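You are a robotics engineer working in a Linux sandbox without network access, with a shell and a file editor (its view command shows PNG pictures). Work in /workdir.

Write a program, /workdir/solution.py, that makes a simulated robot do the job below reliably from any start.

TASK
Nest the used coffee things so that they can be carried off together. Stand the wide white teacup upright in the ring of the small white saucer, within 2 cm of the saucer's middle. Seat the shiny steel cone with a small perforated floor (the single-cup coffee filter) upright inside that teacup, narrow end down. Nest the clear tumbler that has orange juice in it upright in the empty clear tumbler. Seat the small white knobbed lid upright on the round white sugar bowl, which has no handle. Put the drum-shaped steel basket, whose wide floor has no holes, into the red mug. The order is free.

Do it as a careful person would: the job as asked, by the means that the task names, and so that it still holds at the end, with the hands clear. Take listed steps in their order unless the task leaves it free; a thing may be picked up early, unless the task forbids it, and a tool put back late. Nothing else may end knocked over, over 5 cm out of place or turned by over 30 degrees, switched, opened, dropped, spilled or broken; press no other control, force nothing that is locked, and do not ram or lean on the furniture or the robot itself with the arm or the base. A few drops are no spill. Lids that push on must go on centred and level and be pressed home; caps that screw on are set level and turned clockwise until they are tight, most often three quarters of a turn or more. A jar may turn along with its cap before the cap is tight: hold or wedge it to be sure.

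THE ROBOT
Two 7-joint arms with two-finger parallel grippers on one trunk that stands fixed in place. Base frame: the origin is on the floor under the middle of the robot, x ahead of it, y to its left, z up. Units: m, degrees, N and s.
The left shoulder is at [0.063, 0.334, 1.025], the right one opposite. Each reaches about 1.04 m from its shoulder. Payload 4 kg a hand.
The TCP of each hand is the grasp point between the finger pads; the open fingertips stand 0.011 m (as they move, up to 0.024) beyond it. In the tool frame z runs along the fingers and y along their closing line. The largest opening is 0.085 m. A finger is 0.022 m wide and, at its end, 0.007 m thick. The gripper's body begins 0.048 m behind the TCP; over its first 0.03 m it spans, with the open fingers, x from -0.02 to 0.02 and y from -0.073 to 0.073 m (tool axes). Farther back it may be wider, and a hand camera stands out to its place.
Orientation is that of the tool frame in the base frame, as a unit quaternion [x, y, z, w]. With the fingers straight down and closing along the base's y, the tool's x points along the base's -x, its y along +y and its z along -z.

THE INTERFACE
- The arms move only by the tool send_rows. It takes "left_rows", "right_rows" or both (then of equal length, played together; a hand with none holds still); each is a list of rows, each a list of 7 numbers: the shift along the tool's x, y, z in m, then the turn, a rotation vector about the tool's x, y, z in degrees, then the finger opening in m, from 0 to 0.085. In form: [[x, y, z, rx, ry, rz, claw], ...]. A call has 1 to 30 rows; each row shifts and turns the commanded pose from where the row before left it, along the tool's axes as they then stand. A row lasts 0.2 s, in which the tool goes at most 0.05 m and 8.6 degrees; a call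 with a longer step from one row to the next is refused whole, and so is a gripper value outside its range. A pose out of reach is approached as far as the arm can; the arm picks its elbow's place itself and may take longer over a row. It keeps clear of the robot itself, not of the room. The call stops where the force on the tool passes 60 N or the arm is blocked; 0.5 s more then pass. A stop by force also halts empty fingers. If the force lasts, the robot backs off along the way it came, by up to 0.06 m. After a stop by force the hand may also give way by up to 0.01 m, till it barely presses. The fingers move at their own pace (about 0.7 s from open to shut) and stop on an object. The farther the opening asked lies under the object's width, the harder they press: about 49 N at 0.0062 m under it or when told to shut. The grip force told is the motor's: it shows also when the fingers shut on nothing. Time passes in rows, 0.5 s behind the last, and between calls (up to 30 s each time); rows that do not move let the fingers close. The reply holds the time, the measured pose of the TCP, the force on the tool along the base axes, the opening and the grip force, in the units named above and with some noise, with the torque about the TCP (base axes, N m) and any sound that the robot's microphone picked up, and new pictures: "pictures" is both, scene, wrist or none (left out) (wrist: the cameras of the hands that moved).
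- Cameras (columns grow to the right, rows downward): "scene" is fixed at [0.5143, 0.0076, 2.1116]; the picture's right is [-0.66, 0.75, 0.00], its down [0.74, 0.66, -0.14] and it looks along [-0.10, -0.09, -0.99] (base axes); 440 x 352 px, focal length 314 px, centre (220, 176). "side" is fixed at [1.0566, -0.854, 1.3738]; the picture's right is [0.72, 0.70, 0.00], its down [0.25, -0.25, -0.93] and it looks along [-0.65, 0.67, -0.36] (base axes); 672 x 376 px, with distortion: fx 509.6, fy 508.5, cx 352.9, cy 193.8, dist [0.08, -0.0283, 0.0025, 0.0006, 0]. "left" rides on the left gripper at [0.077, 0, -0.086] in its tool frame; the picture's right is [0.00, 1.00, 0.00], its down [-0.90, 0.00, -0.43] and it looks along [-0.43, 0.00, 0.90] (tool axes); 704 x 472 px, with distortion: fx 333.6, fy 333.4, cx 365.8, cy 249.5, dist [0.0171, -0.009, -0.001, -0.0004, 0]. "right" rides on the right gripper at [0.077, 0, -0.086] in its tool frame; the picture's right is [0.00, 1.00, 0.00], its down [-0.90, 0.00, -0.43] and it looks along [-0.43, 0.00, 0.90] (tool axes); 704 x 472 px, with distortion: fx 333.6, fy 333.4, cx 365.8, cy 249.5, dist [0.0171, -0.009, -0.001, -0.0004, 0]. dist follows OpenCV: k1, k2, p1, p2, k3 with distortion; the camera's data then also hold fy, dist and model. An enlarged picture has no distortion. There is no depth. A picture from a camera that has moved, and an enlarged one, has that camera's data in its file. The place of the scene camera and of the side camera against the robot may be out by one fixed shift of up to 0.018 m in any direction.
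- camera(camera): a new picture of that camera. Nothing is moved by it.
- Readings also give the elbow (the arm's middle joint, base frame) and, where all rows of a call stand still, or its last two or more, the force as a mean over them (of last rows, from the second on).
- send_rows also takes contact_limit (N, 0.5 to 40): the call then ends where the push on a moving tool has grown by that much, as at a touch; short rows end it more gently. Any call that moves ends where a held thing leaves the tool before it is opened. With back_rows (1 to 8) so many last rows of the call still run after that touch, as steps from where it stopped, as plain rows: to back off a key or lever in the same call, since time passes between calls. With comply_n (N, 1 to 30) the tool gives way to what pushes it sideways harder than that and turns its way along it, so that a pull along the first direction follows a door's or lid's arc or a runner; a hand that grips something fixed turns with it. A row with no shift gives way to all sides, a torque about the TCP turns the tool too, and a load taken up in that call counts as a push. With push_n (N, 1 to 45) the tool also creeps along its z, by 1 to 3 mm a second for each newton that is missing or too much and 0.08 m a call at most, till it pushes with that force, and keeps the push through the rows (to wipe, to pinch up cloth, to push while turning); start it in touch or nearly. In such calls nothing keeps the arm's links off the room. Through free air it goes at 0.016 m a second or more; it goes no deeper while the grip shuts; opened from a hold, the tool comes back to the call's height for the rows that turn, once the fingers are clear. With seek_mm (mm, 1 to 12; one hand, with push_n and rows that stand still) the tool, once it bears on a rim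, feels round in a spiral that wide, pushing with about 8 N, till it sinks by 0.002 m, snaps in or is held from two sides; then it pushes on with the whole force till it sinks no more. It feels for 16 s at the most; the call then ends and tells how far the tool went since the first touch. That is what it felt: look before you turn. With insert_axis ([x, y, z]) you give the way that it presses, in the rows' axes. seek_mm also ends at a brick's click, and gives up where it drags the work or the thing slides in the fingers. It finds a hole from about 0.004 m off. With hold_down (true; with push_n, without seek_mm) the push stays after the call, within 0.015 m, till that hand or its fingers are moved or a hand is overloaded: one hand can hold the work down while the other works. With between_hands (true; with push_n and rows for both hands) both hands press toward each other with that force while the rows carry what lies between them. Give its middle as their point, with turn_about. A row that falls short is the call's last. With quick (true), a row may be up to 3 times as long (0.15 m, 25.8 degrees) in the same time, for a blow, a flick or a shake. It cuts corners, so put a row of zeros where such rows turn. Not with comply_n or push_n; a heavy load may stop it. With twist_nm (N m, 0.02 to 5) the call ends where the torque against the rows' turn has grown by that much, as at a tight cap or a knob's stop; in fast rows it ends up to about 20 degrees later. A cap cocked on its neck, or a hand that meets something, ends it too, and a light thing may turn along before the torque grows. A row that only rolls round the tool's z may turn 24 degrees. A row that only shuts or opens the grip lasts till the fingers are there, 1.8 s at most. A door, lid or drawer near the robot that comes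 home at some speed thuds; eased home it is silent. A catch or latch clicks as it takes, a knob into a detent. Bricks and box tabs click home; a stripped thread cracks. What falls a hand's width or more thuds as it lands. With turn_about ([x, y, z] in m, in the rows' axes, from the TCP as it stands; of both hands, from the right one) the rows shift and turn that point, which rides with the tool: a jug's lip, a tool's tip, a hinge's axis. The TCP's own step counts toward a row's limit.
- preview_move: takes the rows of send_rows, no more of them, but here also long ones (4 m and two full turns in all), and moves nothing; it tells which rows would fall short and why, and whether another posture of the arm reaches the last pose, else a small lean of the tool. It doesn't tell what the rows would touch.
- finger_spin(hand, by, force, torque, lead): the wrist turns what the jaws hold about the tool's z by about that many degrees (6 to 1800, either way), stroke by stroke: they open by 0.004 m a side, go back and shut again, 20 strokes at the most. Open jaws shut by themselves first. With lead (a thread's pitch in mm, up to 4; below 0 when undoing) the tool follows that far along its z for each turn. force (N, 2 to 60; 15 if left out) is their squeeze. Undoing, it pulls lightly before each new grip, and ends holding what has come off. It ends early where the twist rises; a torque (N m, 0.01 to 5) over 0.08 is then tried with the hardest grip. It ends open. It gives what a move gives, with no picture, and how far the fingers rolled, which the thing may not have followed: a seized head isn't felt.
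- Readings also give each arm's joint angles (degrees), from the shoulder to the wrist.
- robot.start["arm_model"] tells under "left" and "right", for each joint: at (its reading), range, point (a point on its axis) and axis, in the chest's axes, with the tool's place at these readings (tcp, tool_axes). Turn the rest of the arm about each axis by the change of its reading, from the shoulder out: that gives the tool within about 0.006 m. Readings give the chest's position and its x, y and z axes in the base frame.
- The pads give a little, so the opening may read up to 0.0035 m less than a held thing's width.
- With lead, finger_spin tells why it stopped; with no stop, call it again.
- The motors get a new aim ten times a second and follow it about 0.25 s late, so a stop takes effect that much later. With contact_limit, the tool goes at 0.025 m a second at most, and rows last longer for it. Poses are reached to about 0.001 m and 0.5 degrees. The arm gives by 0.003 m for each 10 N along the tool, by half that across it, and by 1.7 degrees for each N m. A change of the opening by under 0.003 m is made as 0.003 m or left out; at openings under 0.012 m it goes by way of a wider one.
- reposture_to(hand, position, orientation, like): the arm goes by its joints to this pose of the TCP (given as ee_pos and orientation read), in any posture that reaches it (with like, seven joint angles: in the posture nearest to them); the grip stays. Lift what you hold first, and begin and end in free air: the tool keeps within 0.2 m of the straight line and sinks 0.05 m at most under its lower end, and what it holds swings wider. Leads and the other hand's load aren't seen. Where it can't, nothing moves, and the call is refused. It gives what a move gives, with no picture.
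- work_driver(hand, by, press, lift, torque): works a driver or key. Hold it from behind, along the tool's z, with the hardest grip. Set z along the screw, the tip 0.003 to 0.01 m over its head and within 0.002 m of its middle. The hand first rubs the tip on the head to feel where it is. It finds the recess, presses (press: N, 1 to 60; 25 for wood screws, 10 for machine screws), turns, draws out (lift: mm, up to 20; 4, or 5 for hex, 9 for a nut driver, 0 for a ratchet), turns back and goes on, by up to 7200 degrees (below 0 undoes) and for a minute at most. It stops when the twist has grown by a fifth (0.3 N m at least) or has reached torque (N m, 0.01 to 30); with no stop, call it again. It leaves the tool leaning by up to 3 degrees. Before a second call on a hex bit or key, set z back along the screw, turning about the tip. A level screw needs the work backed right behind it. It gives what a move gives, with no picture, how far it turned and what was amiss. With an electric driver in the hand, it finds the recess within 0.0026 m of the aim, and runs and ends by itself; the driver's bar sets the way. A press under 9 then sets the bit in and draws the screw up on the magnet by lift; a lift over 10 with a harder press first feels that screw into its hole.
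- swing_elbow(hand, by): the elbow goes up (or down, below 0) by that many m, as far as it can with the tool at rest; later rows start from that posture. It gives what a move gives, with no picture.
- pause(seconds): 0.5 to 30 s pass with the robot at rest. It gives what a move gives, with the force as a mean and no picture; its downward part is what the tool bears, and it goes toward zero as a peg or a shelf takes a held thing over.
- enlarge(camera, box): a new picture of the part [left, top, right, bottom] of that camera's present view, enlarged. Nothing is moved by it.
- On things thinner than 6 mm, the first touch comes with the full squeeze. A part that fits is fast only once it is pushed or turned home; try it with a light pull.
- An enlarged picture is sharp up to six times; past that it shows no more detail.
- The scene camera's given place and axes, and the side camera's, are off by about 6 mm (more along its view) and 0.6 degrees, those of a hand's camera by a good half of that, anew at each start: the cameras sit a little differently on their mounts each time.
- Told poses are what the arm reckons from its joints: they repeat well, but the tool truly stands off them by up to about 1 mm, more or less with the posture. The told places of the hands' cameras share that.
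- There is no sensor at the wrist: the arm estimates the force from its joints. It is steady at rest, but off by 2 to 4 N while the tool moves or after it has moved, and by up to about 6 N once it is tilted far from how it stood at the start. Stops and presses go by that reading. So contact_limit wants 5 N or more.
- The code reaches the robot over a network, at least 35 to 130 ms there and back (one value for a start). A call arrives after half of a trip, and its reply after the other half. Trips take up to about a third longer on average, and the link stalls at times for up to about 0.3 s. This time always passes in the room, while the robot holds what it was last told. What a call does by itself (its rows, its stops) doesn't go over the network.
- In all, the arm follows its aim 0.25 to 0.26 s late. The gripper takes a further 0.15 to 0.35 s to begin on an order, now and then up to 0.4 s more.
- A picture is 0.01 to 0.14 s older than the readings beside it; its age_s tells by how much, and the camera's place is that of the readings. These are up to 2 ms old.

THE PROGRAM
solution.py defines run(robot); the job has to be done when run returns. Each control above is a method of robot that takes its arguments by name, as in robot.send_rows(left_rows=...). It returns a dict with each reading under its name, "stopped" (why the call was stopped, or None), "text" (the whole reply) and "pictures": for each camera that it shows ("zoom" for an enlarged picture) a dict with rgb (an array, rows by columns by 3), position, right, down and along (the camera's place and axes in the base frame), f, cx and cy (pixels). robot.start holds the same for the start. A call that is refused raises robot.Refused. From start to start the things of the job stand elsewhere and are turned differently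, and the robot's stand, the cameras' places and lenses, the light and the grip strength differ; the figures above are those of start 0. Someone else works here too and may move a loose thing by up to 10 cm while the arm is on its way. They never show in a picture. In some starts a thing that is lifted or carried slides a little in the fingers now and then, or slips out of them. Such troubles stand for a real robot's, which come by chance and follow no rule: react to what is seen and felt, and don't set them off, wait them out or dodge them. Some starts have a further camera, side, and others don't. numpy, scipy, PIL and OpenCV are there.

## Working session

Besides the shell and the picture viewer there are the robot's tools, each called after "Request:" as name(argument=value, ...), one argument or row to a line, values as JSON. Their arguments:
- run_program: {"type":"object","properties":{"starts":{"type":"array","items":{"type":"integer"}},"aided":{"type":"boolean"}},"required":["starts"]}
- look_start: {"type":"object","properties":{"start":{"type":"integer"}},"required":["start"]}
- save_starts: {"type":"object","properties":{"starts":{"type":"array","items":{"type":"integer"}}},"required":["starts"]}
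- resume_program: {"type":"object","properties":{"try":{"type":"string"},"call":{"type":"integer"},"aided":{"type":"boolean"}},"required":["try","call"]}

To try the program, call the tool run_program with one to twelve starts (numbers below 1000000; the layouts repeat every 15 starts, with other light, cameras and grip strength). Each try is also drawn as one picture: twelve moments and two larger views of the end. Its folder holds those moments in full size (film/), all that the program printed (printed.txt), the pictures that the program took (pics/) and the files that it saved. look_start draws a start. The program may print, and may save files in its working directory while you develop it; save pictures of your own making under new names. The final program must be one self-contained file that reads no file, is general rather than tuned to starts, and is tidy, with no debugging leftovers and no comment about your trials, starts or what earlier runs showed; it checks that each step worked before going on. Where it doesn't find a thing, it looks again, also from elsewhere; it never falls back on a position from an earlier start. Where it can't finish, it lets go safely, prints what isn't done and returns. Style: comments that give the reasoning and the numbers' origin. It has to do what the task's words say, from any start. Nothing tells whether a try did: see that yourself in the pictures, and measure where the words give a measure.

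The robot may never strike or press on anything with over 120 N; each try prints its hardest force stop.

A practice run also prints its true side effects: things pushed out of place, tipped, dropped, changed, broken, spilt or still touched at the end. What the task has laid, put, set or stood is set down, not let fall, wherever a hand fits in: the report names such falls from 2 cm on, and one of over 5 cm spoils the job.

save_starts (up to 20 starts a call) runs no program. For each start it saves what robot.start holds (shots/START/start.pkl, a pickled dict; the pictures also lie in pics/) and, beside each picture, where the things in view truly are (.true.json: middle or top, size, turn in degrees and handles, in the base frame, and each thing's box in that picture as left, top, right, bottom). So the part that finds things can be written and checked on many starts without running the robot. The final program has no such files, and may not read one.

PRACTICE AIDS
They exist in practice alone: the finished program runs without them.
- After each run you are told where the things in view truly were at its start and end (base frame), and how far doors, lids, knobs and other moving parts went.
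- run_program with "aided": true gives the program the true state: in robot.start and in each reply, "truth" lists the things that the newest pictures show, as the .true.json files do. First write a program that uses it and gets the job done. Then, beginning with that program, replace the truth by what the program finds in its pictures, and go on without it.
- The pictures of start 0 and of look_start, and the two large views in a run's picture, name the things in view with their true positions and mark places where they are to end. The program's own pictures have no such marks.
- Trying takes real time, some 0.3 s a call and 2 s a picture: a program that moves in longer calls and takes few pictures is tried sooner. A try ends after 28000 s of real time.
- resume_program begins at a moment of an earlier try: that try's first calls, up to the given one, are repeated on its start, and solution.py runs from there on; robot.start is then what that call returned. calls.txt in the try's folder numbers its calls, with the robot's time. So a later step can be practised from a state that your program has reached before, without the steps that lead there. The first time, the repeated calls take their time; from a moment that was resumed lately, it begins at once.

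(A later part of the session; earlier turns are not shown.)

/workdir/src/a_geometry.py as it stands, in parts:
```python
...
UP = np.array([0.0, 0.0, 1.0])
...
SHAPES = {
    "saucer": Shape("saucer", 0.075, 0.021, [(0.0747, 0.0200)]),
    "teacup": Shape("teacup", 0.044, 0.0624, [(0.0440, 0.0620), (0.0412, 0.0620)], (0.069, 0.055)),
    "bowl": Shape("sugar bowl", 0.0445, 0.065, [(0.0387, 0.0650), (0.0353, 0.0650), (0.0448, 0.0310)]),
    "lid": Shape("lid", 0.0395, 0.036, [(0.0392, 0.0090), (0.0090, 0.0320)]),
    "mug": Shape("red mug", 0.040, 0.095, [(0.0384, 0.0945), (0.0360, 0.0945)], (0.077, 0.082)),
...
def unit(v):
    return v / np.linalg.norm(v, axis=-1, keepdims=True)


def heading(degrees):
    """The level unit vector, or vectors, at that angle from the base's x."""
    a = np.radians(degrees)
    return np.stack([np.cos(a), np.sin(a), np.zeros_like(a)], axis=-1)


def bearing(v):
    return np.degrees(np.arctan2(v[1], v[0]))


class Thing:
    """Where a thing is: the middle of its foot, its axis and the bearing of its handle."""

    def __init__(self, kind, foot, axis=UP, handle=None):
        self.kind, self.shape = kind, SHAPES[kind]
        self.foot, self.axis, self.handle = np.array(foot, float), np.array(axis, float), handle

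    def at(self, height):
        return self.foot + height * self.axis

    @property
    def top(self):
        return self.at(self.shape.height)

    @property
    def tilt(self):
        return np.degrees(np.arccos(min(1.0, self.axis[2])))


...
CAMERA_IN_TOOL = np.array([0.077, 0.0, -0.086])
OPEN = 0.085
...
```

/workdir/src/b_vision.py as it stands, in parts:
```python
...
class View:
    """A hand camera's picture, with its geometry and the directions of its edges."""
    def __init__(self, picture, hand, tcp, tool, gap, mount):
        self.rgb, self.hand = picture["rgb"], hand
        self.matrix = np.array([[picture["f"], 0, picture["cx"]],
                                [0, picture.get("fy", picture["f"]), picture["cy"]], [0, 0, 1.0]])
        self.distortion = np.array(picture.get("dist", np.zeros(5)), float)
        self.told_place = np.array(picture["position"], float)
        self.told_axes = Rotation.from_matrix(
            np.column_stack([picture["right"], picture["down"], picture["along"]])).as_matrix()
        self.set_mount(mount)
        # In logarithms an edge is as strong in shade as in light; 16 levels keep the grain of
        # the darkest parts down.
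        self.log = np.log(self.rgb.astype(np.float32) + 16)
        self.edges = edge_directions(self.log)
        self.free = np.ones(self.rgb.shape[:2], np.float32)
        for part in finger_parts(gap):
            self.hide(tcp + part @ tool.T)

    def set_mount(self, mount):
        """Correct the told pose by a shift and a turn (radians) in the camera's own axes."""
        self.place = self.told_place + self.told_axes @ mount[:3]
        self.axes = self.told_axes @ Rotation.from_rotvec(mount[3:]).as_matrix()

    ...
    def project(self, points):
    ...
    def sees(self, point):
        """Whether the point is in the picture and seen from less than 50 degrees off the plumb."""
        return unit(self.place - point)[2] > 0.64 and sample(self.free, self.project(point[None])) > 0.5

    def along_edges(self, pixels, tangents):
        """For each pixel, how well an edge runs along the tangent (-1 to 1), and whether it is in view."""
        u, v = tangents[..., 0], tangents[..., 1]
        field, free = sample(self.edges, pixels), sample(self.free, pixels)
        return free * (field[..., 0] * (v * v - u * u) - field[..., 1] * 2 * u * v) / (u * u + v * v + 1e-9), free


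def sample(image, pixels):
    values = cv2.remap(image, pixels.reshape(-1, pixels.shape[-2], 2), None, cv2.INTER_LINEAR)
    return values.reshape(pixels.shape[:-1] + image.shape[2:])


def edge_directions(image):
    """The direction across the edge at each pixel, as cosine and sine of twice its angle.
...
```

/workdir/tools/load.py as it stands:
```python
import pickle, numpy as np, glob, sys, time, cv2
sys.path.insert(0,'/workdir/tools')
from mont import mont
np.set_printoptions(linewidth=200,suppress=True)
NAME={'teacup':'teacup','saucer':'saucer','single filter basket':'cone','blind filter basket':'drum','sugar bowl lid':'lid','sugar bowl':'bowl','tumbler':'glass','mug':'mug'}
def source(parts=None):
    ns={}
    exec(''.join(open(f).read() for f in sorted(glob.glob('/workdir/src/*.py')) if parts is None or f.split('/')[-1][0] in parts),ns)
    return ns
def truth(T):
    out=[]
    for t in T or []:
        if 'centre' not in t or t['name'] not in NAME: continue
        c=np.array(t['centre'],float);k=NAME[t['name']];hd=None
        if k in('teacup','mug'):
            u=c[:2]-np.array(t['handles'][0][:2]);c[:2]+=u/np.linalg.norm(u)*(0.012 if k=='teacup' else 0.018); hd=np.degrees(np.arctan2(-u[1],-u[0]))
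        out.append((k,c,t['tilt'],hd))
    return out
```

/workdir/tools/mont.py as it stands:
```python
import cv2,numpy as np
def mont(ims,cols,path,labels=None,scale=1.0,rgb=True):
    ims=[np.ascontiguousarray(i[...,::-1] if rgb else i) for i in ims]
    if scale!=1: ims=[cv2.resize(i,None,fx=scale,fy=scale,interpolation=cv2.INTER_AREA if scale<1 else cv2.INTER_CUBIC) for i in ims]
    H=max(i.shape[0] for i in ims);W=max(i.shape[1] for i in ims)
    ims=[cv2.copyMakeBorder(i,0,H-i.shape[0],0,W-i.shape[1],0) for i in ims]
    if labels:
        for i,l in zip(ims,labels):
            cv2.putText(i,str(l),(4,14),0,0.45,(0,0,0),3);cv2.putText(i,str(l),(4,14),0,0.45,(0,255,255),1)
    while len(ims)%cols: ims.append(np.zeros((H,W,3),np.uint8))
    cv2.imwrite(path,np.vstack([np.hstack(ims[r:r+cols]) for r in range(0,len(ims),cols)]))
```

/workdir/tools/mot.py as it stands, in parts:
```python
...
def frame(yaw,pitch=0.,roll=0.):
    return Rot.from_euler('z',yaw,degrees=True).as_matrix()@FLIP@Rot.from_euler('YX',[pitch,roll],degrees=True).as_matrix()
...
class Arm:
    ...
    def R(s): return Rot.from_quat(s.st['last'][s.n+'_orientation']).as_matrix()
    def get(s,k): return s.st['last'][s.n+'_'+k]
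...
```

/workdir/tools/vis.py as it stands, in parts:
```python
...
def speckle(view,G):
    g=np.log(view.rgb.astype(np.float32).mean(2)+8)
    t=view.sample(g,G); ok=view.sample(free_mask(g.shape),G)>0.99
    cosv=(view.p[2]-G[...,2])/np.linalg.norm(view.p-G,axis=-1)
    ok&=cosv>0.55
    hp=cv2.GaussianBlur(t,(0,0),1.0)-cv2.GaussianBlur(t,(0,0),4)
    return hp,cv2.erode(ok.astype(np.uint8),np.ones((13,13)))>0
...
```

```bash
cd /workdir; cat > src/c_search.py <<'E'


def calibrate(views):
    """Each camera's true place on its mount, and the counter's height, from the granite's speckle.

    A speck that two pictures show must come out at one point of the counter. The unknowns are held
    to the errors stated for this robot: 3 mm and 0.3 degrees for a mount, and a fraction of a
    millimetre for each posture of the arm. Returns (mounts, height), or None with too few specks.
    """
    sift = cv2.SIFT_create(nfeatures=2500, contrastThreshold=0.012, enable_precise_upscale=True)
    specks = []
    for view in views:
        # Vivid colour is cloth or crockery, which lies above the counter.
        stone = cv2.cvtColor(cv2.blur(view.rgb, (9, 9)), cv2.COLOR_RGB2HSV)[..., 1] < 170
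        keys, looks = sift.detectAndCompute(cv2.cvtColor(view.rgb, cv2.COLOR_RGB2GRAY),
                                            (stone * view.free).astype(np.uint8))
        specks.append((view.rays([key.pt for key in keys]), looks) if len(keys) > 1 else None)
    pairs, rays = [], []
    for a, b in combinations([i for i, found in enumerate(specks) if found], 2):
        matches = [first for first, second in cv2.BFMatcher().knnMatch(specks[a][1], specks[b][1], k=2)
                   if first.distance < 0.7 * second.distance]
        for match in sorted(matches, key=lambda m: m.distance)[:150]:
            pairs.append((a, b))
            rays.append((specks[a][0][match.queryIdx], specks[b][0][match.trainIdx]))
    if len(pairs) < 200:
        return None
    pairs, rays = np.array(pairs), np.array(rays)
    is_right = [int(view.hand == "right") for view in views]
    told_places = np.array([view.told_place for view in views])
    told_axes = np.array([view.told_axes for view in views])

    def misses(x):
        """In pixels. x holds the height, the two mounts and each view's own error."""
        fixes = x[1:13].reshape(2, 6)[is_right] + x[13:].reshape(-1, 6)
        places = (told_places + np.einsum("nij,nj->ni", told_axes, fixes[:, :3]))[pairs]
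        axes = (told_axes @ Rotation.from_rotvec(fixes[:, 3:]).as_matrix())[pairs]
        ways = np.einsum("nkij,nkj->nki", axes, rays)
        depths = (x[0] - places[..., 2]) / ways[..., 2]
        hits = places + ways * depths[..., None]
        return (hits[:, 0, :2] - hits[:, 1, :2]) / depths.mean(1, keepdims=True) * views[0].matrix[0, 0]

    def agreeing(x, pixels):
        return np.count_nonzero(np.linalg.norm(misses(x), axis=1) < pixels)

    prior = np.r_[np.inf, np.tile(np.repeat([0.003, 0.005], 3), 2),
                  np.tile(np.repeat([0.0004, 0.0007], 3), len(views))] ** -2.0
    x = max((np.r_[height, np.zeros(len(prior) - 1)] for height in np.arange(0.6, 1.1, 0.005)),
            key=lambda guess: agreeing(guess, 8))
    # Gauss-Newton steps, each less forgiving of false matches than the last.
    for noise in (8, 4, 2, 1, 0.5, 0.3, 0.3, 0.3):
        miss = misses(x)
        weights = np.repeat(1 / (noise ** 2 + (miss ** 2).sum(1)), 2)
        slopes = np.array([(misses(x + nudge) - miss).ravel() / 1e-6 for nudge in 1e-6 * np.eye(len(x))])
        x = x - np.linalg.solve((slopes * weights) @ slopes.T + np.diag(prior),
                                (slopes * weights) @ miss.ravel() + prior * x)
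    return ({"left": x[1:7], "right": x[7:13]}, x[0]) if agreeing(x, 1) >= 200 else None


def rim_candidates(shape, views, counter, middle, reach):
    """The likeliest places on the counter, within reach (x, y) of the middle, for that shape's rim."""
    cell, (radius, height) = 0.0015, shape.rings[0]
    x, y = (np.arange(m - r - radius, m + r + radius, cell) for m, r in zip(middle, reach))
    plane = np.stack([*np.meshgrid(x, y), np.full((len(y), len(x)), counter + height)], axis=-1)
    # Redrawn on the rim's plane, the rim is the same circle in every view, so the views add up.
    total = np.zeros(plane.shape, np.float32)
    for view in views:
        pixels = view.project(plane)
        free = cv2.erode(sample(view.free, pixels), None) * (unit(view.place - plane)[..., 2] > 0.64)
        total += np.dstack([edge_directions(sample(view.log, pixels)), np.ones_like(free)]) * free[..., None]
    half = int(radius / cell) + 3
    v, u = np.mgrid[-half:half + 1, -half:half + 1] * cell
    band = np.exp(-0.5 * ((np.hypot(u, v) - radius) / 0.001) ** 2)
    twice = 2 * np.arctan2(v, u)
    cosine, sine, seen = (cv2.filter2D(total[..., i], -1, band * wave / band.sum(), borderType=cv2.BORDER_CONSTANT)
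                          for i, wave in enumerate((np.cos(twice), np.sin(twice), 1.0)))
    score = (cosine + sine) / (seen + 0.5)
    peaks = (score == ndimage.maximum_filter(score, 21)) & (score > 0.2)
    return (plane[peaks] - height * UP)[np.argsort(-score[peaks])[:6]]


def colour_share(points, normals, views, test):
    """The share of these surface points, where they face a camera, whose colour passes the test."""
    passed = weight = 0.0
    for view in views:
        pixels = view.project(points)
        facing = sample(view.free, pixels) * np.maximum(0, (unit(view.place - points) * normals).sum(1))
        passed += (facing * test(*(sample(view.rgb, pixels).T + 10.0))).sum()
        weight += facing.sum()
    return passed / (weight + 1e-6)


def colours_fit(thing, views):
    """Mug and tumblers have rims of nearly one size, and the juice is as wide as a basket, so colour decides.

    On granite red is at most 1.5 times green and twice blue, whatever the light.
    """
    spokes = heading(np.arange(0, 360, 15))
    red = colour_share(thing.at(0.06) + 0.039 * spokes, spokes, views, lambda r, g, b: r > 2.2 * g)
    orange = colour_share(thing.at(0.015) + 0.012 * spokes, UP, views,
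                          lambda r, g, b: (r > 3 * b) & (g > 1.5 * b))
    if thing.kind == "mug":
        return red > 0.5
    return red < 0.5 and (orange > 0.5) == (thing.kind == "juice")


def handle_bearing(thing, views):
    """From above, a handle is a strap about 0.01 m wide whose two edges run out from the wall."""
    reach, height = thing.shape.handle
    bearings = np.arange(0, 360, 3)
    out, across = heading(bearings)[:, None], heading(bearings + 90)[:, None]
    along = np.linspace(thing.shape.radius + 0.005, reach - 0.007, 8)[:, None]
    score = 0.0
    for view, side in product(views, (0.005, -0.005)):
        points = thing.at(height - 0.004) + along * out + side * across
        pixels = view.project(points)
        score += view.along_edges(pixels, view.project(points + 0.002 * out) - pixels)[0].sum(1)
    return bearings[np.argmax(ndimage.gaussian_filter1d(score, 1, mode="wrap"))]


def search(kind, views, counter, middle, reach):
    """The thing of that kind that stands upright on the counter in these views, or None."""
    best, best_score = None, 0.4
    for foot in rim_candidates(SHAPES[kind], views, counter, middle, reach):
        showing = [view for view in views if view.sees(foot + SHAPES[kind].height * UP)]
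        if len(showing) < 2:
            continue
        thing, score = fit(Thing(kind, foot), showing, 0.002)
        # The baskets share their flange: only the rings inside of it tell them apart.
        twin = {"cone": "drum", "drum": "cone"}.get(kind)
        if twin and fit(Thing(twin, foot), showing, 0.002)[1] > score:
            continue
        if score > best_score and colours_fit(thing, showing):
            best, best_score = thing, score
            if thing.shape.handle:
                thing.handle = handle_bearing(thing, showing)
    return best
E
cat > /tmp/s1.py <<'E'
import sys; sys.path.insert(0,'tools')
from load import *
ns=source('abc'); globals().update(ns)
from scipy.spatial.transform import Rotation
def load(s):
    d=pickle.load(open(f'runs/009_start{s}/ex3.pkl','rb'))
    V=[View(p,p['hand'],p['tcp'],p['R'],p['gap'],np.zeros(6)) for p in d['left']+d['right']]
    for h in('left','right'):
        p=d['start'][h]; R=frame0=np.diag([-1.,1,-1]); V.append(View(p,h,np.array(p['position'])-R@CAMERA_IN_TOOL,R,0.085,np.zeros(6)))
    return V,truth(d['truth'])
log=[]
f0,c0=ns['fit'],ns['colour_share']
def fitw(*a,**k):
    r=f0(*a,**k); log.append((r[0],r[1],len(a[1]))); return r
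def csw(*a):
    r=c0(*a); log.append(r); return r
ns['fit']=fitw; ns['colour_share']=csw
for s in map(int,sys.argv[1:]):
    V,T=load(s); t=time.time()
    m,z=calibrate(V); print('start',s,round(z,4),round(time.time()-t,1))
    for v in V: v.set_mount(m[v.hand])
    for k in SHAPES:
        log.clear(); th=search(k,V,z,(0.55,0),(0.3,0.85))
        o=''
        for l in log:
            if isinstance(l,tuple):
                n=min(T,key=lambda t:np.linalg.norm(t[1][:2]-l[0].foot[:2])); e=np.linalg.norm(n[1][:2]-l[0].foot[:2])
                o+=f" |{'' if l[0].kind==k else '~'}{n[0] if e<0.05 else '?'} {l[1]:.2f}/{l[2]}"
            else: o+=f" c{l:.2f}"
        if th is None: print('  ',k,'NONE',o); continue
        n=min(T,key=lambda t:np.linalg.norm(t[1][:2]-th.foot[:2]))
        print('  ',k.ljust(7),'ok' if n[0]==k.replace('juice','glass') else 'WRONG',np.round((th.foot-n[1])[:2]*1000,1),'' if n[3] is None else round((th.handle-n[3]+180)%360-180),o[:150])
    print(round(time.time()-t,1))
E
python /tmp/s1.py 16 17 18 > /tmp/o1 & python /tmp/s1.py 19 24 29 > /tmp/o2; wait; cat /tmp/o1 /tmp/o2
```

```text
start 16 0.91 8.8
   saucer  ok [ 0.7 -1. ]   |saucer 1.05/5 c0.00 c0.00 |? 0.27/2
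   teacup  ok [ 1.  -1.5] 0  |teacup 0.76/5 c0.00 c0.00 |bowl 0.41/4 |glass 0.37/3 |mug 0.34/3
   bowl    ok [ 0.9 -1.4]   |bowl 0.84/4 c0.00 c0.00 |teacup 0.40/5 |mug 0.23/3 |glass 0.27/3
   lid     ok [ 1.5 -1.2]   |lid 0.76/8 c0.00 c0.00 |mug 0.26/4 |glass 0.23/6 |bowl 0.19/4 |drum 0.18/4
   mug     ok [ 1.6 -0.9] -168  |mug 0.88/3 c0.71 c0.00 |glass 0.75/3 |glass 0.73/5 |bowl 0.31/4
   juice   ok [ 0.5 -0.5]   |glass 0.71/3 c0.00 c0.00 |glass 0.72/5 c0.00 c0.84 |mug 0.55/3 |bowl 0.26/4
   glass   ok [ 0.5 -0.6]   |glass 0.71/3 c0.00 c0.00 |glass 0.72/5 c0.00 c0.84 |mug 0.55/3 |bowl 0.26/4
   cone    ok [ 1.1 -0.9]   |glass 0.34/6 |~glass 0.46/6 |cone 0.60/7 |~cone 0.35/7 c0.00 c0.00 |drum 0.36/5 |~drum 0.54/5 |teacup 0.20/6 |~teacup 0.21/6 |bowl 0.17/4 |~bowl 0.2
   drum    ok [ 1. -1.]   |glass 0.46/6 |~glass 0.34/6 c0.00 c0.90 |drum 0.54/5 |~drum 0.36/5 c0.00 c0.00 |cone 0.35/7 |~cone 0.60/7 |teacup 0.20/7 |~teacup 0.19/7 |lid 0.17/8
21.3
start 17 0.9101 6.3
   saucer  ok [-1.1 -0.4]   |saucer 1.10/7 c0.00 c0.00 |bowl 0.26/7 |? 0.27/3 |? 0.25/3
   teacup  ok [-1.2  0. ] 0  |teacup 0.84/4 c0.00 c0.00 |bowl 0.34/7 |mug 0.35/3 |glass 0.48/2
   bowl    ok [-1.  -0.5]   |bowl 0.82/7 c0.00 c0.00 |teacup 0.33/4 |? 0.19/2 |mug 0.32/3 |? 0.15/2
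   lid     ok [-1.  -0.6]   |lid 0.80/6 c0.00 c0.00 |mug 0.26/3 |glass 0.17/7 |teacup 0.17/4 |cone 0.15/6 |drum 0.17/5
   mug NONE  |mug 0.91/2 c0.34 c0.00 |glass 0.61/5 c0.00 c0.95 |teacup 0.28/3
   juice   ok [-1.2 -0.3]   |glass 0.71/5 c0.00 c0.96 |mug 0.67/2 |teacup 0.28/3
start 19 0.9103 8.4
   saucer  ok [-0.4 -1.5]   |saucer 1.06/5 c0.00 c0.00
   teacup  ok [ 0.1 -1.9] 0  |teacup 0.85/3 c0.00 c0.00 |bowl 0.39/6 |glass 0.41/3 |mug 0.29/4 |glass 0.24/6 |mug 0.30/3
   bowl    ok [-0.1 -1.2]   |bowl 0.84/6 c0.00 c0.00 |teacup 0.38/3 |glass 0.28/3 |mug 0.23/4
   lid     ok [ 0.3 -1. ]   |lid 0.84/8 c0.00 c0.00 |mug 0.19/4 |glass 0.23/6 |drum 0.16/6 |teacup 0.21/3
   mug     ok [-0.6 -0.1] 0  |mug 0.96/3 c0.81 c0.00 |glass 0.70/3 |glass 0.70/6 |teacup 0.34/3 |bowl 0.29/5
   juice   ok [-0.1 -0.5]   |glass 0.72/6 c0.00 c0.78 |glass 0.66/3 |mug 0.60/3 |teacup 0.38/3 |bowl 0.25/6
   glass   ok [-0.1 -0.7]   |glass 0.72/6 c0.00 c0.78 |glass 0.66/3 c0.00 c0.00 |mug 0.60/3 |teacup 0.38/3 |bowl 0.25/6
   cone    ok [-0.3 -0.9]   |glass 0.28/6 |~glass 0.39/6 |cone 0.67/6 |~cone 0.35/6 c0.00 c0.00 |drum 0.36/6 |~drum 0.53/6 |teacup 0.24/4 |~teacup 0.24/4 |? 0.20/3 |~? 0.22/3 |?
   drum    ok [-0.1 -0.5]   |glass 0.39/6 |~glass 0.28/6 |drum 0.53/6 |~drum 0.37/6 c0.00 c0.00 |cone 0.36/6 |~cone 0.67/6 |teacup 0.21/4 |~teacup 0.24/4 |? 0.22/3 |~? 0.20/3 |?
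21.1
start 24 0.9103 7.3
   saucer  ok [ 0.1 -0.6]   |saucer 1.10/5 c0.00 c0.00 |? 0.25/2
   teacup  ok [-0.2 -1. ] 0  |teacup 0.87/3 c0.00 c0.00 |bowl 0.38/4 |glass 0.34/4 |mug 0.34/4
   bowl    ok [ 0.2 -0.8]   |bowl 0.84/3 c0.00 c0.00 |teacup 0.36/3 |mug 0.24/4 |glass 0.19/4
   lid     ok [ 0.3 -1. ]   |lid 0.84/8 c0.00 c0.00 |mug 0.22/4 |glass 0.21/8 |drum 0.19/6 |teacup 0.18/3 |bowl 0.18/6
   mug     ok [ 0.3 -0.3] 62  |mug 0.89/3 c0.72 c0.00 |glass 0.78/3 |glass 0.63/8 |teacup 0.31/3
   juice   ok [ 0.  -0.4]   |glass 0.76/8 c0.00 c0.93 |glass 0.74/3 |mug 0.57/3 |teacup 0.26/3 |bowl 0.21/3
   glass   ok [-0.1 -0.5]   |glass 0.76/8 c0.00 c0.93 |glass 0.74/3 c0.00 c0.00 |mug 0.57/3 |teacup 0.26/3 |bowl 0.21/3
   cone    ok [ 0.3 -0.3]   |drum 0.35/6 |~drum 0.57/6 |cone 0.66/6 |~cone 0.34/6 c0.00 c0.00 |glass 0.25/8 |~glass 0.40/8 |teacup 0.29/4 |~teacup 0.31/4 |? 0.18/2 |~? 0.19/2 |?
   drum    ok [ 0.1 -0.5]   |glass 0.40/8 |~glass 0.24/8 |drum 0.57/6 |~drum 0.35/6 c0.00 c0.00 |cone 0.34/6 |~cone 0.66/6 |teacup 0.31/4 |~teacup 0.29/4 |mug 0.23/4 |~mug 0.17/
19.7
start 29 0.9107 3.4
   saucer  ok [-0.6 -1.4]   |saucer 1.13/4 c0.00 c0.00
   teacup  ok [-0.6 -1.7] 0  |teacup 0.87/4 c0.00 c0.00 |bowl 0.37/4 |mug 0.32/3 |glass 0.27/5 |glass 0.26/5
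   bowl    ok [-0.6 -1.3]   |bowl 0.84/4 c0.00 c0.00 |teacup 0.27/4 |mug 0.30/3 |? 0.26/2 |glass 0.21/5
   lid     ok [-0.5 -1.3]   |lid 0.82/7 c0.00 c0.00 |mug 0.25/3 |glass 0.24/5 |drum 0.17/6 |bowl 0.19/4
   mug NONE  |mug 0.85/2 c0.14 c0.00 |glass 0.67/5 c0.00 c0.00 |glass 0.66/6 c0.00 c0.77 |bowl 0.26/4 |teacup 0.27/3 |teacup 0.27/3
   juice   ok [-0.8 -0.9]   |glass 0.71/5 c0.00 c0.00 |glass 0.71/6 c0.00 c0.78 |mug 0.61/2 |teacup 0.24/3 |bowl 0.21/4 |teacup 0.30/3
   glass   ok [-1.1 -1. ]   |glass 0.71/5 c0.00 c0.00 |glass 0.71/6 |mug 0.61/2 |teacup 0.24/3 |bowl 0.21/4 |teacup 0.30/3
   cone    ok [-0.9 -1.1]   |glass 0.27/5 |~glass 0.35/5 |drum 0.33/6 |~drum 0.54/6 |cone 0.63/5 |~cone 0.33/5 c0.00 c0.00 |mug 0.20/3 |~mug 0.22/3 |? 0.18/3 |~? 0.21/3 |teacup 
   drum    ok [-0.6 -1.1]   |glass 0.35/5 |~glass 0.27/5 |drum 0.54/6 |~drum 0.33/6 c0.00 c0.00 |cone 0.35/5 |~cone 0.63/5 |mug 0.22/3 |~mug 0.20/3 |? 0.21/3 |~? 0.18/3 |? 0.26/
14.7Traceback (most recent call last):
  File "/tmp/s1.py", line 32, in <module>
    print('  ',k.ljust(7),'ok' if n[0]==k.replace('juice','glass') else 'WRONG',np.round((th.foot-n[1])[:2]*1000,1),'' if n[3] is None else round((th.handle-n[3]+180)%360-180),o[:150])
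                                                                                                                                                   ~~~~~~~~~^~~~~
TypeError: unsupported operand type(s) for -: 'NoneType' and 'float'
```

```bash
cd /workdir; cat > tools/survey9.py <<'E'
from load import *
import os
def load9(ns,s):
    View=ns['View']
    d=pickle.load(open(f'/workdir/runs/009_start{s}/ex3.pkl','rb'))
    V=[View(p,p['hand'],p['tcp'],p['R'],p['gap'],np.zeros(6)) for p in d['left']+d['right']]
    for h in('left','right'):
        p=d['start'][h]; R=np.diag([-1.,1,-1]); V.append(View(p,h,np.array(p['position'])-R@ns['CAMERA_IN_TOOL'],R,0.085,np.zeros(6)))
    f,z=pickle.load(open('/workdir/view/cal9.pkl','rb'))[s]
    for v in V: v.set_mount(f[int(v.hand=='right')])
    return V,z,truth(d['truth'])
S9=[16,17,18,19,21,22,23,24,25,27,28,29]
E
cat > /tmp/s2.py <<'E'
import sys; sys.path.insert(0,'tools')
from survey9 import *
ns=source('abc'); globals().update(ns)
ims=[];lab=[]
for s in S9:
    V,z,T=load9(ns,s)
    c=[t for t in T if t[0]=='mug'][0][1]; foot=np.r_[c[:2],z]; n=0
    for v in V:
        if not v.sees(foot+0.095*UP): continue
        sp=heading(np.arange(0,360,15)); P=foot+0.06*UP+0.039*sp
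        px=v.project(P); w=sample(v.free,px)*np.maximum(0,(unit(v.place-P)*sp).sum(1)); col=sample(v.rgb,px)
        print(s,round(w.sum(),2),(w@col/(w.sum()+1e-9)).round(),end=' | ')
        u=v.project((foot+0.06*UP)[None])[0]; im=cv2.getRectSubPix(v.rgb,(200,200),tuple(map(float,u)))
        if n<3: ims.append(im); lab.append(s); n+=1
    print()
mont(ims,9,'view/a.png',lab)
E
python /tmp/s2.py
```

```text
16 3.92 [112.  37.  29.] | 16 1.48 [136.  77.  64.] | 16 3.68 [126.  44.  36.] | 
17 0.0 [0. 0. 0.] | 17 1.07 [153.  76.  63.] | 
18 0.0 [0. 0. 0.] | 18 1.82 [158.  66.  52.] | 
19 2.91 [109.  37.  27.] | 19 0.57 [154.  79.  61.] | 19 3.52 [137.  44.  32.] | 
21 3.01 [106.  42.  33.] | 21 0.68 [139.  76.  62.] | 
22 1.03 [125.  49.  38.] | 22 0.52 [144.  78.  63.] | 22 1.15 [168.  79.  63.] | 
23 3.68 [119.  36.  27.] | 23 1.49 [135.  64.  50.] | 23 0.0 [0. 0. 0.] | 
24 3.46 [123.  44.  32.] | 24 0.45 [141.  86.  67.] | 24 2.95 [143.  54.  42.] | 
25 1.71 [154.  73.  57.] | 25 1.35 [154.  80.  62.] | 25 1.2 [190.  95.  74.] | 
27 3.83 [120.  38.  27.] | 27 1.15 [121.  62.  47.] | 27 0.39 [151.  80.  64.] | 27 2.12 [159.  66.  51.] | 
28 3.82 [196.  68.  51.] | 28 0.58 [209. 125. 101.] | 28 2.31 [212.  90.  70.] | 28 2.84 [207.  76.  59.] | 
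29 0.0 [0. 0. 0.] | 29 1.26 [137.  65.  53.] | 
```

View /workdir/view/a.png

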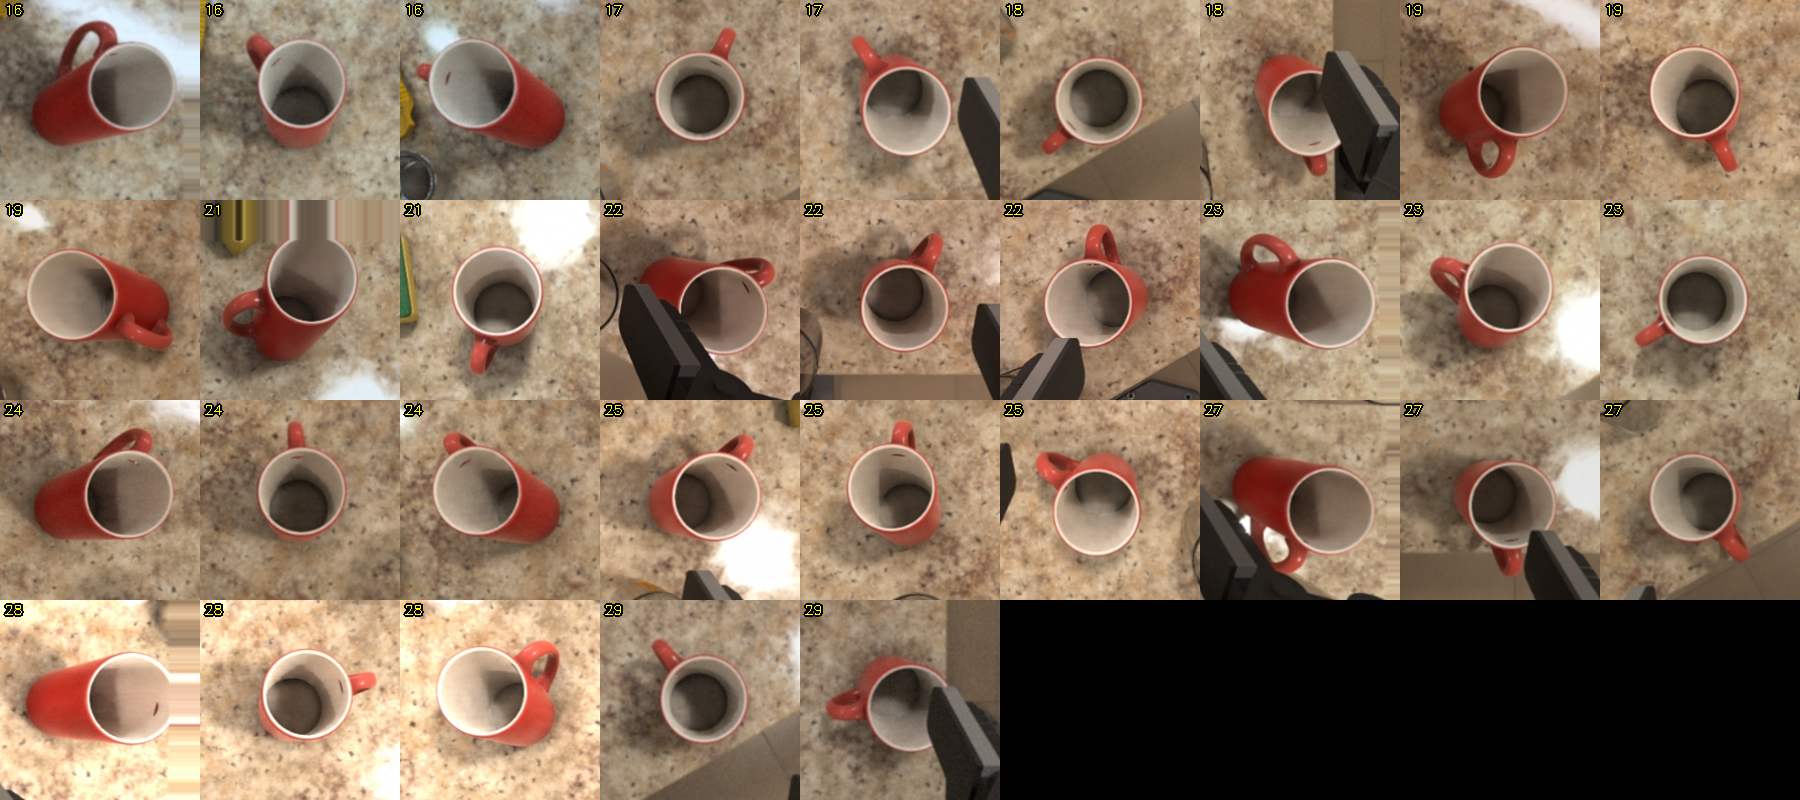

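```bash
cd /workdir; python - <<'E'
s=open('src/c_search.py').read()
a=s.index('def colours_fit'); 
s=s[:a]+'''def colours_fit(thing, views):
    """Mug and tumblers have rims of nearly one size, and the juice is as wide as a basket, so colour decides.

    On granite, red is under 1.5 times green and green under 1.5 times blue, whatever the light.
    """
    spokes = heading(np.arange(0, 360, 15))
    red = colour_share(thing.at(0.06) + 0.039 * spokes, spokes, views,
                       lambda r, g, b: (r > 1.5 * g) & (r * b > 1.15 * g * g))
    orange = colour_share(thing.at(0.015) + 0.012 * spokes, UP, views,
                          lambda r, g, b: (r > 3 * b) & (g > 1.5 * b))
    if thing.kind == "mug":
        return red > 0.5
    return red < 0.5 and (orange > 0.5) == (thing.kind == "juice")


def handle_bearing(cup, views):
    """From above, the teacup's handle is a strap 0.01 m wide whose two edges run out from the wall."""
    reach, height = cup.shape.handle
    bearings = np.arange(0, 360, 3)
    out, across = heading(bearings)[:, None], heading(bearings + 90)[:, None]
    along = np.linspace(cup.shape.radius + 0.005, reach - 0.007, 8)[:, None]
    score = 0.0
    for view, side in product(views, (0.005, -0.005)):
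        points = cup.at(height - 0.004) + along * out + side * across
        pixels = view.project(points)
        score += view.along_edges(pixels, view.project(points + 0.002 * out) - pixels)[0].sum(1)
    return bearings[np.argmax(ndimage.gaussian_filter1d(score, 1, mode="wrap"))]


def search(kind, views, counter, middle, reach, others):
    """The thing of that kind that these views show upright on the counter, clear of the others, or None."""
    # The right thing scores 0.5 to 1.1; granite and things of another size stay under 0.45.
    best, best_score = None, 0.45
    for foot in rim_candidates(SHAPES[kind], views, counter, middle, reach):
        showing = [view for view in views if view.sees(foot + SHAPES[kind].height * UP)]
        if len(showing) < 2 or any(apart(foot, other.foot) < other.shape.radius for other in others):
            continue
        thing, score = fit(Thing(kind, foot), showing, 0.002)
        # The baskets share their flange: only the rings inside of it tell them apart.
        twin = {"cone": "drum", "drum": "cone"}.get(kind)
        if twin and fit(Thing(twin, foot), showing, 0.002)[1] > score:
            continue
        if score > best_score and colours_fit(thing, showing):
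            best, best_score = thing, score
            if kind == "teacup":
                thing.handle = handle_bearing(thing, showing)
    return best
'''
open('src/c_search.py','w').write(s)
s=open('src/a_geometry.py').read()
s=s.replace('''class Thing:''','''def apart(a, b):
    """The distance as seen from above."""
    return np.linalg.norm((a - b)[..., :2], axis=-1)


def turn_between(a, b):
    """The least rotation that brings direction a onto direction b."""
    return Rotation.align_vectors(b, a)[0].as_matrix()


class Thing:''')
open('src/a_geometry.py','w').write(s)
E
cat > src/d_hand.py <<'E'


# ---------------------------------------------------------------------------------------------
# Moving
# ---------------------------------------------------------------------------------------------

UPPER_ARM, FOREARM, WRIST = 0.4208, 0.3143, 0.3095  # link lengths, from the robot's arm model
SHOULDERS = {"left": np.array([0.063, 0.334, 1.025]), "right": np.array([0.063, -0.334, 1.025])}
FINGERS_DOWN = np.diag([-1.0, 1.0, -1.0])


class Setback(Exception):
    """A step did not work out; the job goes on from a fresh look."""


def tool_frame(yaw, pitch=0.0, roll=0.0):
    """Fingers down, turned by yaw. Pitch tips them toward the camera's side, roll toward a finger's."""
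    return (Rotation.from_euler("z", yaw, degrees=True).as_matrix() @ FINGERS_DOWN
            @ Rotation.from_euler("YX", [pitch, roll], degrees=True).as_matrix())


class Hand:
    """One arm, moved to poses that are given in the base frame."""

    def __init__(self, robot, name):
        self.robot, self.name, self.shoulder = robot, name, SHOULDERS[name]
        self.side = np.sign(self.shoulder[1])
        self.mount = np.zeros(6)
        self.read(robot.start)
        self.gap_asked = min(self.gap, OPEN)
        self.carried = None  # kind, foot and axis of the held thing in the tool frame

    def read(self, reply):
        self.tcp = np.array(reply[self.name + "_ee_pos"], float)
        self.tool = Rotation.from_quat(reply[self.name + "_orientation"]).as_matrix()
        self.gap = reply[self.name + "_finger_gap"]

    @property
    def load(self):
        """The held thing as it now hangs, or None."""
        if self.carried:
            kind, foot, axis = self.carried
            return Thing(kind, self.tcp + self.tool @ foot, self.tool @ axis)
        return None

    @load.setter
    def load(self, thing):
        self.carried = thing and (thing.kind, (thing.foot - self.tcp) @ self.tool, thing.axis @ self.tool)

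    def view(self, reply=None):
        reply = reply or self.robot.camera(camera=self.name)
        return View(reply["pictures"][self.name], self.name, self.tcp, self.tool, self.gap, self.mount)

    def angles(self, tcp, tool):
        """Yaw, pitch and roll. The wrist's stop lies where the yaw is the arm's own bearing, so the
        yaw is counted up from there and a turn between two poses never crosses it."""
        yaw, pitch, roll = Rotation.from_matrix(tool @ FINGERS_DOWN).as_euler("ZYX", degrees=True)
        arm = bearing(tcp - self.shoulder)
        return np.array([arm + (yaw - arm) % 360, pitch, -roll])

    def reaches(self, tcp, tool):
        """With the elbow up: the arm stays just short of straight, the wrist within its 117 degrees of bend."""
        to_wrist = tcp - WRIST * tool[:, 2] - self.shoulder
        span = np.linalg.norm(to_wrist)
        if not 0.3 < span < UPPER_ARM + FOREARM - 0.01:
            return False
        slope = np.arcsin(to_wrist[2] / span) - np.arccos(
            (FOREARM ** 2 + span ** 2 - UPPER_ARM ** 2) / (2 * FOREARM * span))
        forearm = np.cos(slope) * heading(bearing(to_wrist)) + np.sin(slope) * UP
        return forearm @ tool[:, 2] > np.cos(np.radians(114))

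    def leaned(self, tcp, tool):
        """The tool's axes, with the fingers leaning outward as little as it takes to reach the point."""
        hinge = heading(bearing(tcp - self.shoulder) - 90)
        for lean in range(0, 40, 2):
            tried = Rotation.from_rotvec(lean * hinge, degrees=True).as_matrix() @ tool
            if self.reaches(tcp, tried):
                return tried
        return tool

    def send(self, rows, **options):
        """Play the rows; returns why they were stopped, or None."""
        for first in range(0, len(rows), 30):
            reply = self.robot.send_rows(**{self.name + "_rows": rows[first:first + 30]}, **options)
            self.read(reply)
            if reply["stopped"]:
                return reply["stopped"]
        return None

    def rows_to(self, tcp, tool, shares):
        """Rows that end at these shares of the straight way to the pose."""
        start, goal = self.angles(self.tcp, self.tool), self.angles(tcp, tool)
        rows, place, axes = [], self.tcp, self.tool
        for share in shares:
            next_place = self.tcp + share * (tcp - self.tcp)
            next_axes = tool_frame(*(start + share * (goal - start)))
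            turn = Rotation.from_matrix(axes.T @ next_axes).as_rotvec(degrees=True)
            rows.append([*((next_place - place) @ axes).tolist(), *turn.tolist(), float(self.gap_asked)])
            place, axes = next_place, next_axes
        return rows

    def move(self, tcp, tool=None, step=0.045):
        """Go through free air, by at most that step a row."""
        tool = self.leaned(tcp, self.tool if tool is None else tool)
        turn = np.abs(self.angles(tcp, tool) - self.angles(self.tcp, self.tool)).sum()
        count = max(np.linalg.norm(tcp - self.tcp) / step, turn / 8.4)
        # A load is eased in and out, on a cosine whose top speed is pi / 2 times its mean.
        count = int(count * (np.pi / 2 if self.carried else 1)) + 1
        shares = np.arange(1, count + 1) / count
        stopped = self.send(self.rows_to(tcp, tool, (1 - np.cos(np.pi * shares)) / 2 if self.carried else shares))
        if stopped:
            raise Setback(f"the {self.name} arm was stopped: {stopped}")
        if np.linalg.norm(tcp - self.tcp) > 0.01:
            raise Setback(f"the {self.name} arm fell short")

    def feel(self, tcp, tool=None, step=0.002):
        """Go slowly till the pose or a touch; returns whether something was touched.

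        6 N lies just above the noise of the force reading.
        """
        count = int(np.linalg.norm(tcp - self.tcp) / step) + 1
        rows = self.rows_to(tcp, self.tool if tool is None else tool, np.arange(1, count + 1) / count)
        return bool(self.send(rows, contact_limit=6))

    def fingers(self, gap):
        self.gap_asked = gap
        self.send([[0, 0, 0, 0, 0, 0, gap]] * 3)
E
cat > /tmp/cov.py <<'E'
import sys; sys.path.insert(0,'tools')
from load import *
ns=source('abcd'); globals().update(ns)
d=pickle.load(open('runs/009_start17/ex3.pkl','rb')); p0=d['left'][0]
class Rb: start={'left_ee_pos':[0,0,1],'left_orientation':[0,1,0,0],'left_finger_gap':0.085}
H=Hand(Rb,'left')
CT=np.array([[0,1,0],[-0.902,0,-0.43],[-0.43,0,0.902]]).T
def mk(tcp,R):
    p=dict(p0); A=R@CT; p.update(position=tcp+R@CAMERA_IN_TOOL,right=A[:,0],down=A[:,1],along=A[:,2]); return View(p,'left',tcp,R,0.085,np.zeros(6))
def cover(poses):
    V=[]
    for x,y,z,yaw,pitch in poses:
        R=tool_frame(yaw,pitch); tcp=np.array([x,y,z]); print(H.reaches(tcp,R),np.round(tcp+R@CAMERA_IN_TOOL,2),round(H.angles(tcp,R)[0]-bearing(tcp-H.shoulder)))
        V+=[mk(tcp,R),mk(tcp*[1,-1,1],tool_frame(-yaw,pitch))]
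    V+=[mk(np.array([0.33,s*0.16,1.196]),tool_frame(0)) for s in(1,-1)]
    for x in np.arange(0.85,0.29,-0.05):
        o=''
        for y in np.arange(0.8,-0.01,-0.05):
            P=np.array([x,y,0.98])+0.04*heading(np.arange(0,360,30))
            o+=' %d'%sum(1 for v in V if sample(v.free,v.project(P)).mean()>0.85 and unit(v.place-P.mean(0))[2]>0.72)
        print('%.2f'%x,o)
cover([(0.52,0.08,1.22,95,25),(0.42,0.18,1.22,150,42),(0.50,0.28,1.22,180,2),(0.36,0.42,1.22,190,35),(0.50,0.55,1.22,215,5),(0.54,0.62,1.22,270,28)])
cover([(0.50,0.10,1.22,90,22),(0.38,0.20,1.22,165,42),(0.50,0.30,1.22,180,2),(0.38,0.55,1.22,185,40),(0.50,0.58,1.22,200,3)])
cover([(0.48,0.12,1.22,90,15),(0.40,0.18,1.22,160,45),(0.48,0.33,1.22,180,0),(0.40,0.50,1.22,195,42),(0.47,0.62,1.22,195,0),(0.53,0.56,1.22,285,25)])
E
python /tmp/cov.py
```

```text
True [0.52 0.05 1.33] 124
True [0.42 0.18 1.34] 173
True [0.57 0.28 1.31] 187
True [0.37 0.42 1.33] 174
True [0.56 0.59 1.31] 189
True [0.54 0.65 1.33] 239
0.85  0 1 1 1 1 0 0 0 0 0 0 0 0 0 1 1 1
0.80  1 1 1 1 1 0 0 0 0 0 0 0 0 1 2 2 2
0.75  1 1 1 1 0 0 0 0 0 0 0 1 1 2 3 2 2
0.70  1 1 1 1 0 0 0 2 2 3 1 1 1 2 2 3 4
0.65  1 1 1 1 1 2 2 2 3 3 3 2 1 2 2 4 4
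0.60  1 1 1 2 3 4 4 4 4 4 4 4 3 3 5 5 4
0.55  1 1 3 3 3 4 4 3 3 3 3 3 4 5 5 5 5
0.50  1 2 3 3 3 4 4 3 3 2 2 3 5 7 6 5 6
0.45  2 3 3 3 2 3 4 3 3 2 2 4 5 7 6 5 6
0.40  2 3 3 3 2 2 3 2 4 3 2 3 3 6 3 6 4
0.35  2 3 3 3 1 1 2 2 3 4 2 2 3 4 4 5 4
0.30  1 3 3 1 1 0 1 2 3 3 2 2 2 2 3 5 4
True [0.5  0.06 1.33] 118
True [0.38 0.2  1.34] 188
True [0.57 0.3  1.31] 184
True [0.38 0.55 1.34] 151
True [0.57 0.6  1.31] 171
0.85  0 0 0 0 0 0 0 0 0 0 0 0 0 0 0 0 0
0.80  0 0 0 0 0 0 0 0 0 0 0 0 0 1 1 2 2
0.75  0 0 0 0 0 0 0 0 0 0 0 0 0 1 2 2 2
0.70  0 0 0 1 1 1 1 1 0 0 1 1 1 1 3 2 2
0.65  0 1 1 1 1 1 2 2 3 3 1 1 1 1 2 3 4
0.60  1 1 1 2 2 3 3 4 4 4 3 3 2 2 4 5 4
0.55  1 2 2 2 2 3 3 4 4 4 4 3 3 3 4 5 4
0.50  2 2 2 2 3 3 4 4 4 3 4 5 4 4 6 5 5
0.45  2 2 2 2 2 3 4 2 1 1 2 5 4 4 6 5 4
0.40  2 1 1 1 2 3 3 1 2 2 2 5 3 2 5 6 4
0.35  1 1 0 0 2 2 2 1 2 2 3 3 3 2 4 5 4
0.30  0 0 0 0 2 2 1 1 2 2 2 2 2 2 4 4 4
True [0.48 0.07 1.32] 117
True [0.39 0.18 1.34] 185
True [0.56 0.33 1.31] 181
True [0.4  0.5  1.34] 169
False [0.54 0.64 1.31] 160
True [0.52 0.59 1.33] 259
0.85  0 0 0 0 0 0 0 0 0 0 0 0 0 0 0 0 0
0.80  0 1 1 1 1 0 0 0 0 0 0 0 0 1 1 1 0
0.75  1 1 1 1 1 0 0 0 0 0 0 0 1 1 1 2 2
0.70  1 1 1 2 1 1 1 1 1 1 1 1 1 2 2 3 2
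0.65  1 1 2 2 1 1 1 2 2 2 2 1 1 1 2 3 4
0.60  1 2 2 2 2 2 3 4 3 3 2 2 1 2 2 4 4
0.55  2 2 3 3 4 4 4 5 5 5 4 4 3 3 4 4 4
0.50  3 3 3 3 4 4 4 4 3 3 3 4 4 4 5 5 4
0.45  2 3 3 3 4 4 3 3 2 3 2 3 4 5 5 5 4
0.40  2 3 2 2 3 4 3 3 2 3 3 4 4 5 5 5 4
0.35  2 3 2 2 2 3 2 1 2 2 2 2 2 3 5 4 4
0.30  1 1 1 2 2 2 2 1 2 2 2 2 1 2 2 4 4
```

```bash
cd /workdir; cat > /tmp/cov2.py <<'E'
exec(open('/tmp/cov.py').read().split('cover([')[0])
xs,ys=np.meshgrid(np.arange(0.35,0.79,0.04),np.arange(0,0.76,0.04),indexing='ij')
C=np.stack([xs.ravel(),ys.ravel(),np.full(xs.size,0.98)],-1); W=np.where((C[:,0]>0.68)&(C[:,1]>0.45),0.3,1.0)
P=C[:,None]+0.04*heading(np.arange(0,360,45))
v=mk(np.array([0.33,0.16,1.196]),tool_frame(0))
def vis(tcp,R):
    v.place=tcp+R@CAMERA_IN_TOOL; v.axes=R@CT
    return ((sample(v.free,v.project(P)).mean(1)>0.85)&(unit(v.place-C)[:,2]>0.74)).astype(int)
def both(p):
    x,y,z,yaw,pitch=p
    return vis(np.array([x,y,z]),tool_frame(yaw,pitch))+vis(np.array([x,-y,z]),tool_frame(-yaw,pitch))
base=sum(vis(np.array([0.33,s*0.16,1.196]),tool_frame(0)) for s in(1,-1))
rng=np.random.default_rng(1); cand=[]
while len(cand)<5000:
    p=(rng.choice(np.arange(0.36,0.57,0.02)),rng.choice(np.arange(0.06,0.62,0.02)),1.24,rng.choice(np.arange(90,280,15)),rng.choice([0,10,20,30,40,50]))
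    tcp=np.array(p[:3]);R=tool_frame(*p[3:]); a=H.angles(tcp,R)[0]-bearing(tcp-H.shoulder)
    if H.reaches(tcp,R) and H.reaches(tcp+[0.01,0,0.01],R) and 90<a<270: cand.append(p)
M=np.array([both(p) for p in cand]); val=np.array([0,1,3,3.8,4.1,4.2]+[4.2]*20)
best=None
for rep in range(6):
    I=list(rng.integers(len(cand),size=6))
    for it in range(4):
        for k in range(6):
            rest=base+sum(M[i] for j,i in enumerate(I) if j!=k); sc=val[rest+M]@W; I[k]=sc.argmax()
    if best is None or sc.max()>best[0]: best=(sc.max(),list(I))
    print(round(sc.max()),sorted([tuple(np.round(cand[i],2).tolist()) for i in I],key=lambda p:p[1]))
cover([cand[i] for i in best[1]])
E
python /tmp/cov2.py
```

```text
843 [(0.56, 0.06, 1.24, 180.0, 20.0), (0.5, 0.06, 1.24, 135.0, 30.0), (0.46, 0.38, 1.24, 225.0, 30.0), (0.52, 0.42, 1.24, 240.0, 30.0), (0.46, 0.48, 1.24, 210.0, 30.0), (0.44, 0.5, 1.24, 135.0, 20.0)]
845 [(0.56, 0.06, 1.24, 180.0, 20.0), (0.5, 0.06, 1.24, 135.0, 30.0), (0.46, 0.4, 1.24, 225.0, 30.0), (0.52, 0.46, 1.24, 210.0, 20.0), (0.52, 0.46, 1.24, 150.0, 20.0), (0.48, 0.5, 1.24, 270.0, 20.0)]
844 [(0.5, 0.06, 1.24, 135.0, 30.0), (0.56, 0.06, 1.24, 180.0, 20.0), (0.48, 0.42, 1.24, 225.0, 30.0), (0.52, 0.46, 1.24, 210.0, 20.0), (0.52, 0.46, 1.24, 150.0, 20.0), (0.48, 0.5, 1.24, 270.0, 20.0)]
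844 [(0.56, 0.06, 1.24, 180.0, 20.0), (0.5, 0.18, 1.24, 135.0, 30.0), (0.46, 0.38, 1.24, 225.0, 30.0), (0.52, 0.4, 1.24, 270.0, 30.0), (0.46, 0.44, 1.24, 195.0, 30.0), (0.44, 0.5, 1.24, 135.0, 20.0)]
844 [(0.5, 0.06, 1.24, 135.0, 30.0), (0.56, 0.06, 1.24, 180.0, 20.0), (0.48, 0.42, 1.24, 225.0, 30.0), (0.46, 0.42, 1.24, 225.0, 20.0), (0.5, 0.48, 1.24, 180.0, 30.0), (0.48, 0.5, 1.24, 270.0, 20.0)]
843 [(0.5, 0.06, 1.24, 135.0, 30.0), (0.56, 0.06, 1.24, 180.0, 20.0), (0.46, 0.38, 1.24, 225.0, 30.0), (0.5, 0.4, 1.24, 180.0, 30.0), (0.52, 0.44, 1.24, 255.0, 30.0), (0.44, 0.5, 1.24, 135.0, 20.0)]
True [0.48 0.54 1.35] 248
True [0.48 0.42 1.35] 216
True [0.56 0.48 1.35] 195
True [0.6  0.06 1.35] 209
True [0.56 0.44 1.35] 135
True [0.52 0.04 1.35] 167
0.85  0 0 0 0 1 0 0 0 0 0 1 0 0 1 1 1 2
0.80  0 0 0 2 2 2 2 2 3 2 2 2 1 1 1 2 2
0.75  0 0 2 2 2 3 4 4 3 3 4 5 3 3 4 4 4
0.70  0 1 2 2 4 4 4 3 4 5 4 5 5 4 4 4 4
0.65  0 1 2 4 4 4 4 3 4 4 4 5 5 6 4 4 4
0.60  0 2 3 4 4 4 4 3 4 4 4 5 5 5 4 4 4
0.55  1 1 3 3 3 4 4 4 5 5 4 4 4 4 5 4 4
0.50  1 2 3 3 3 4 4 4 4 5 3 4 4 5 4 3 4
0.45  1 2 3 3 4 4 4 4 4 4 4 4 4 5 4 3 4
0.40  0 2 3 4 3 3 3 4 4 4 5 4 3 5 4 4 4
0.35  0 2 3 3 3 3 2 2 3 3 1 3 3 3 5 4 4
0.30  0 0 3 2 2 1 2 2 1 1 1 2 3 2 2 2 2
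```

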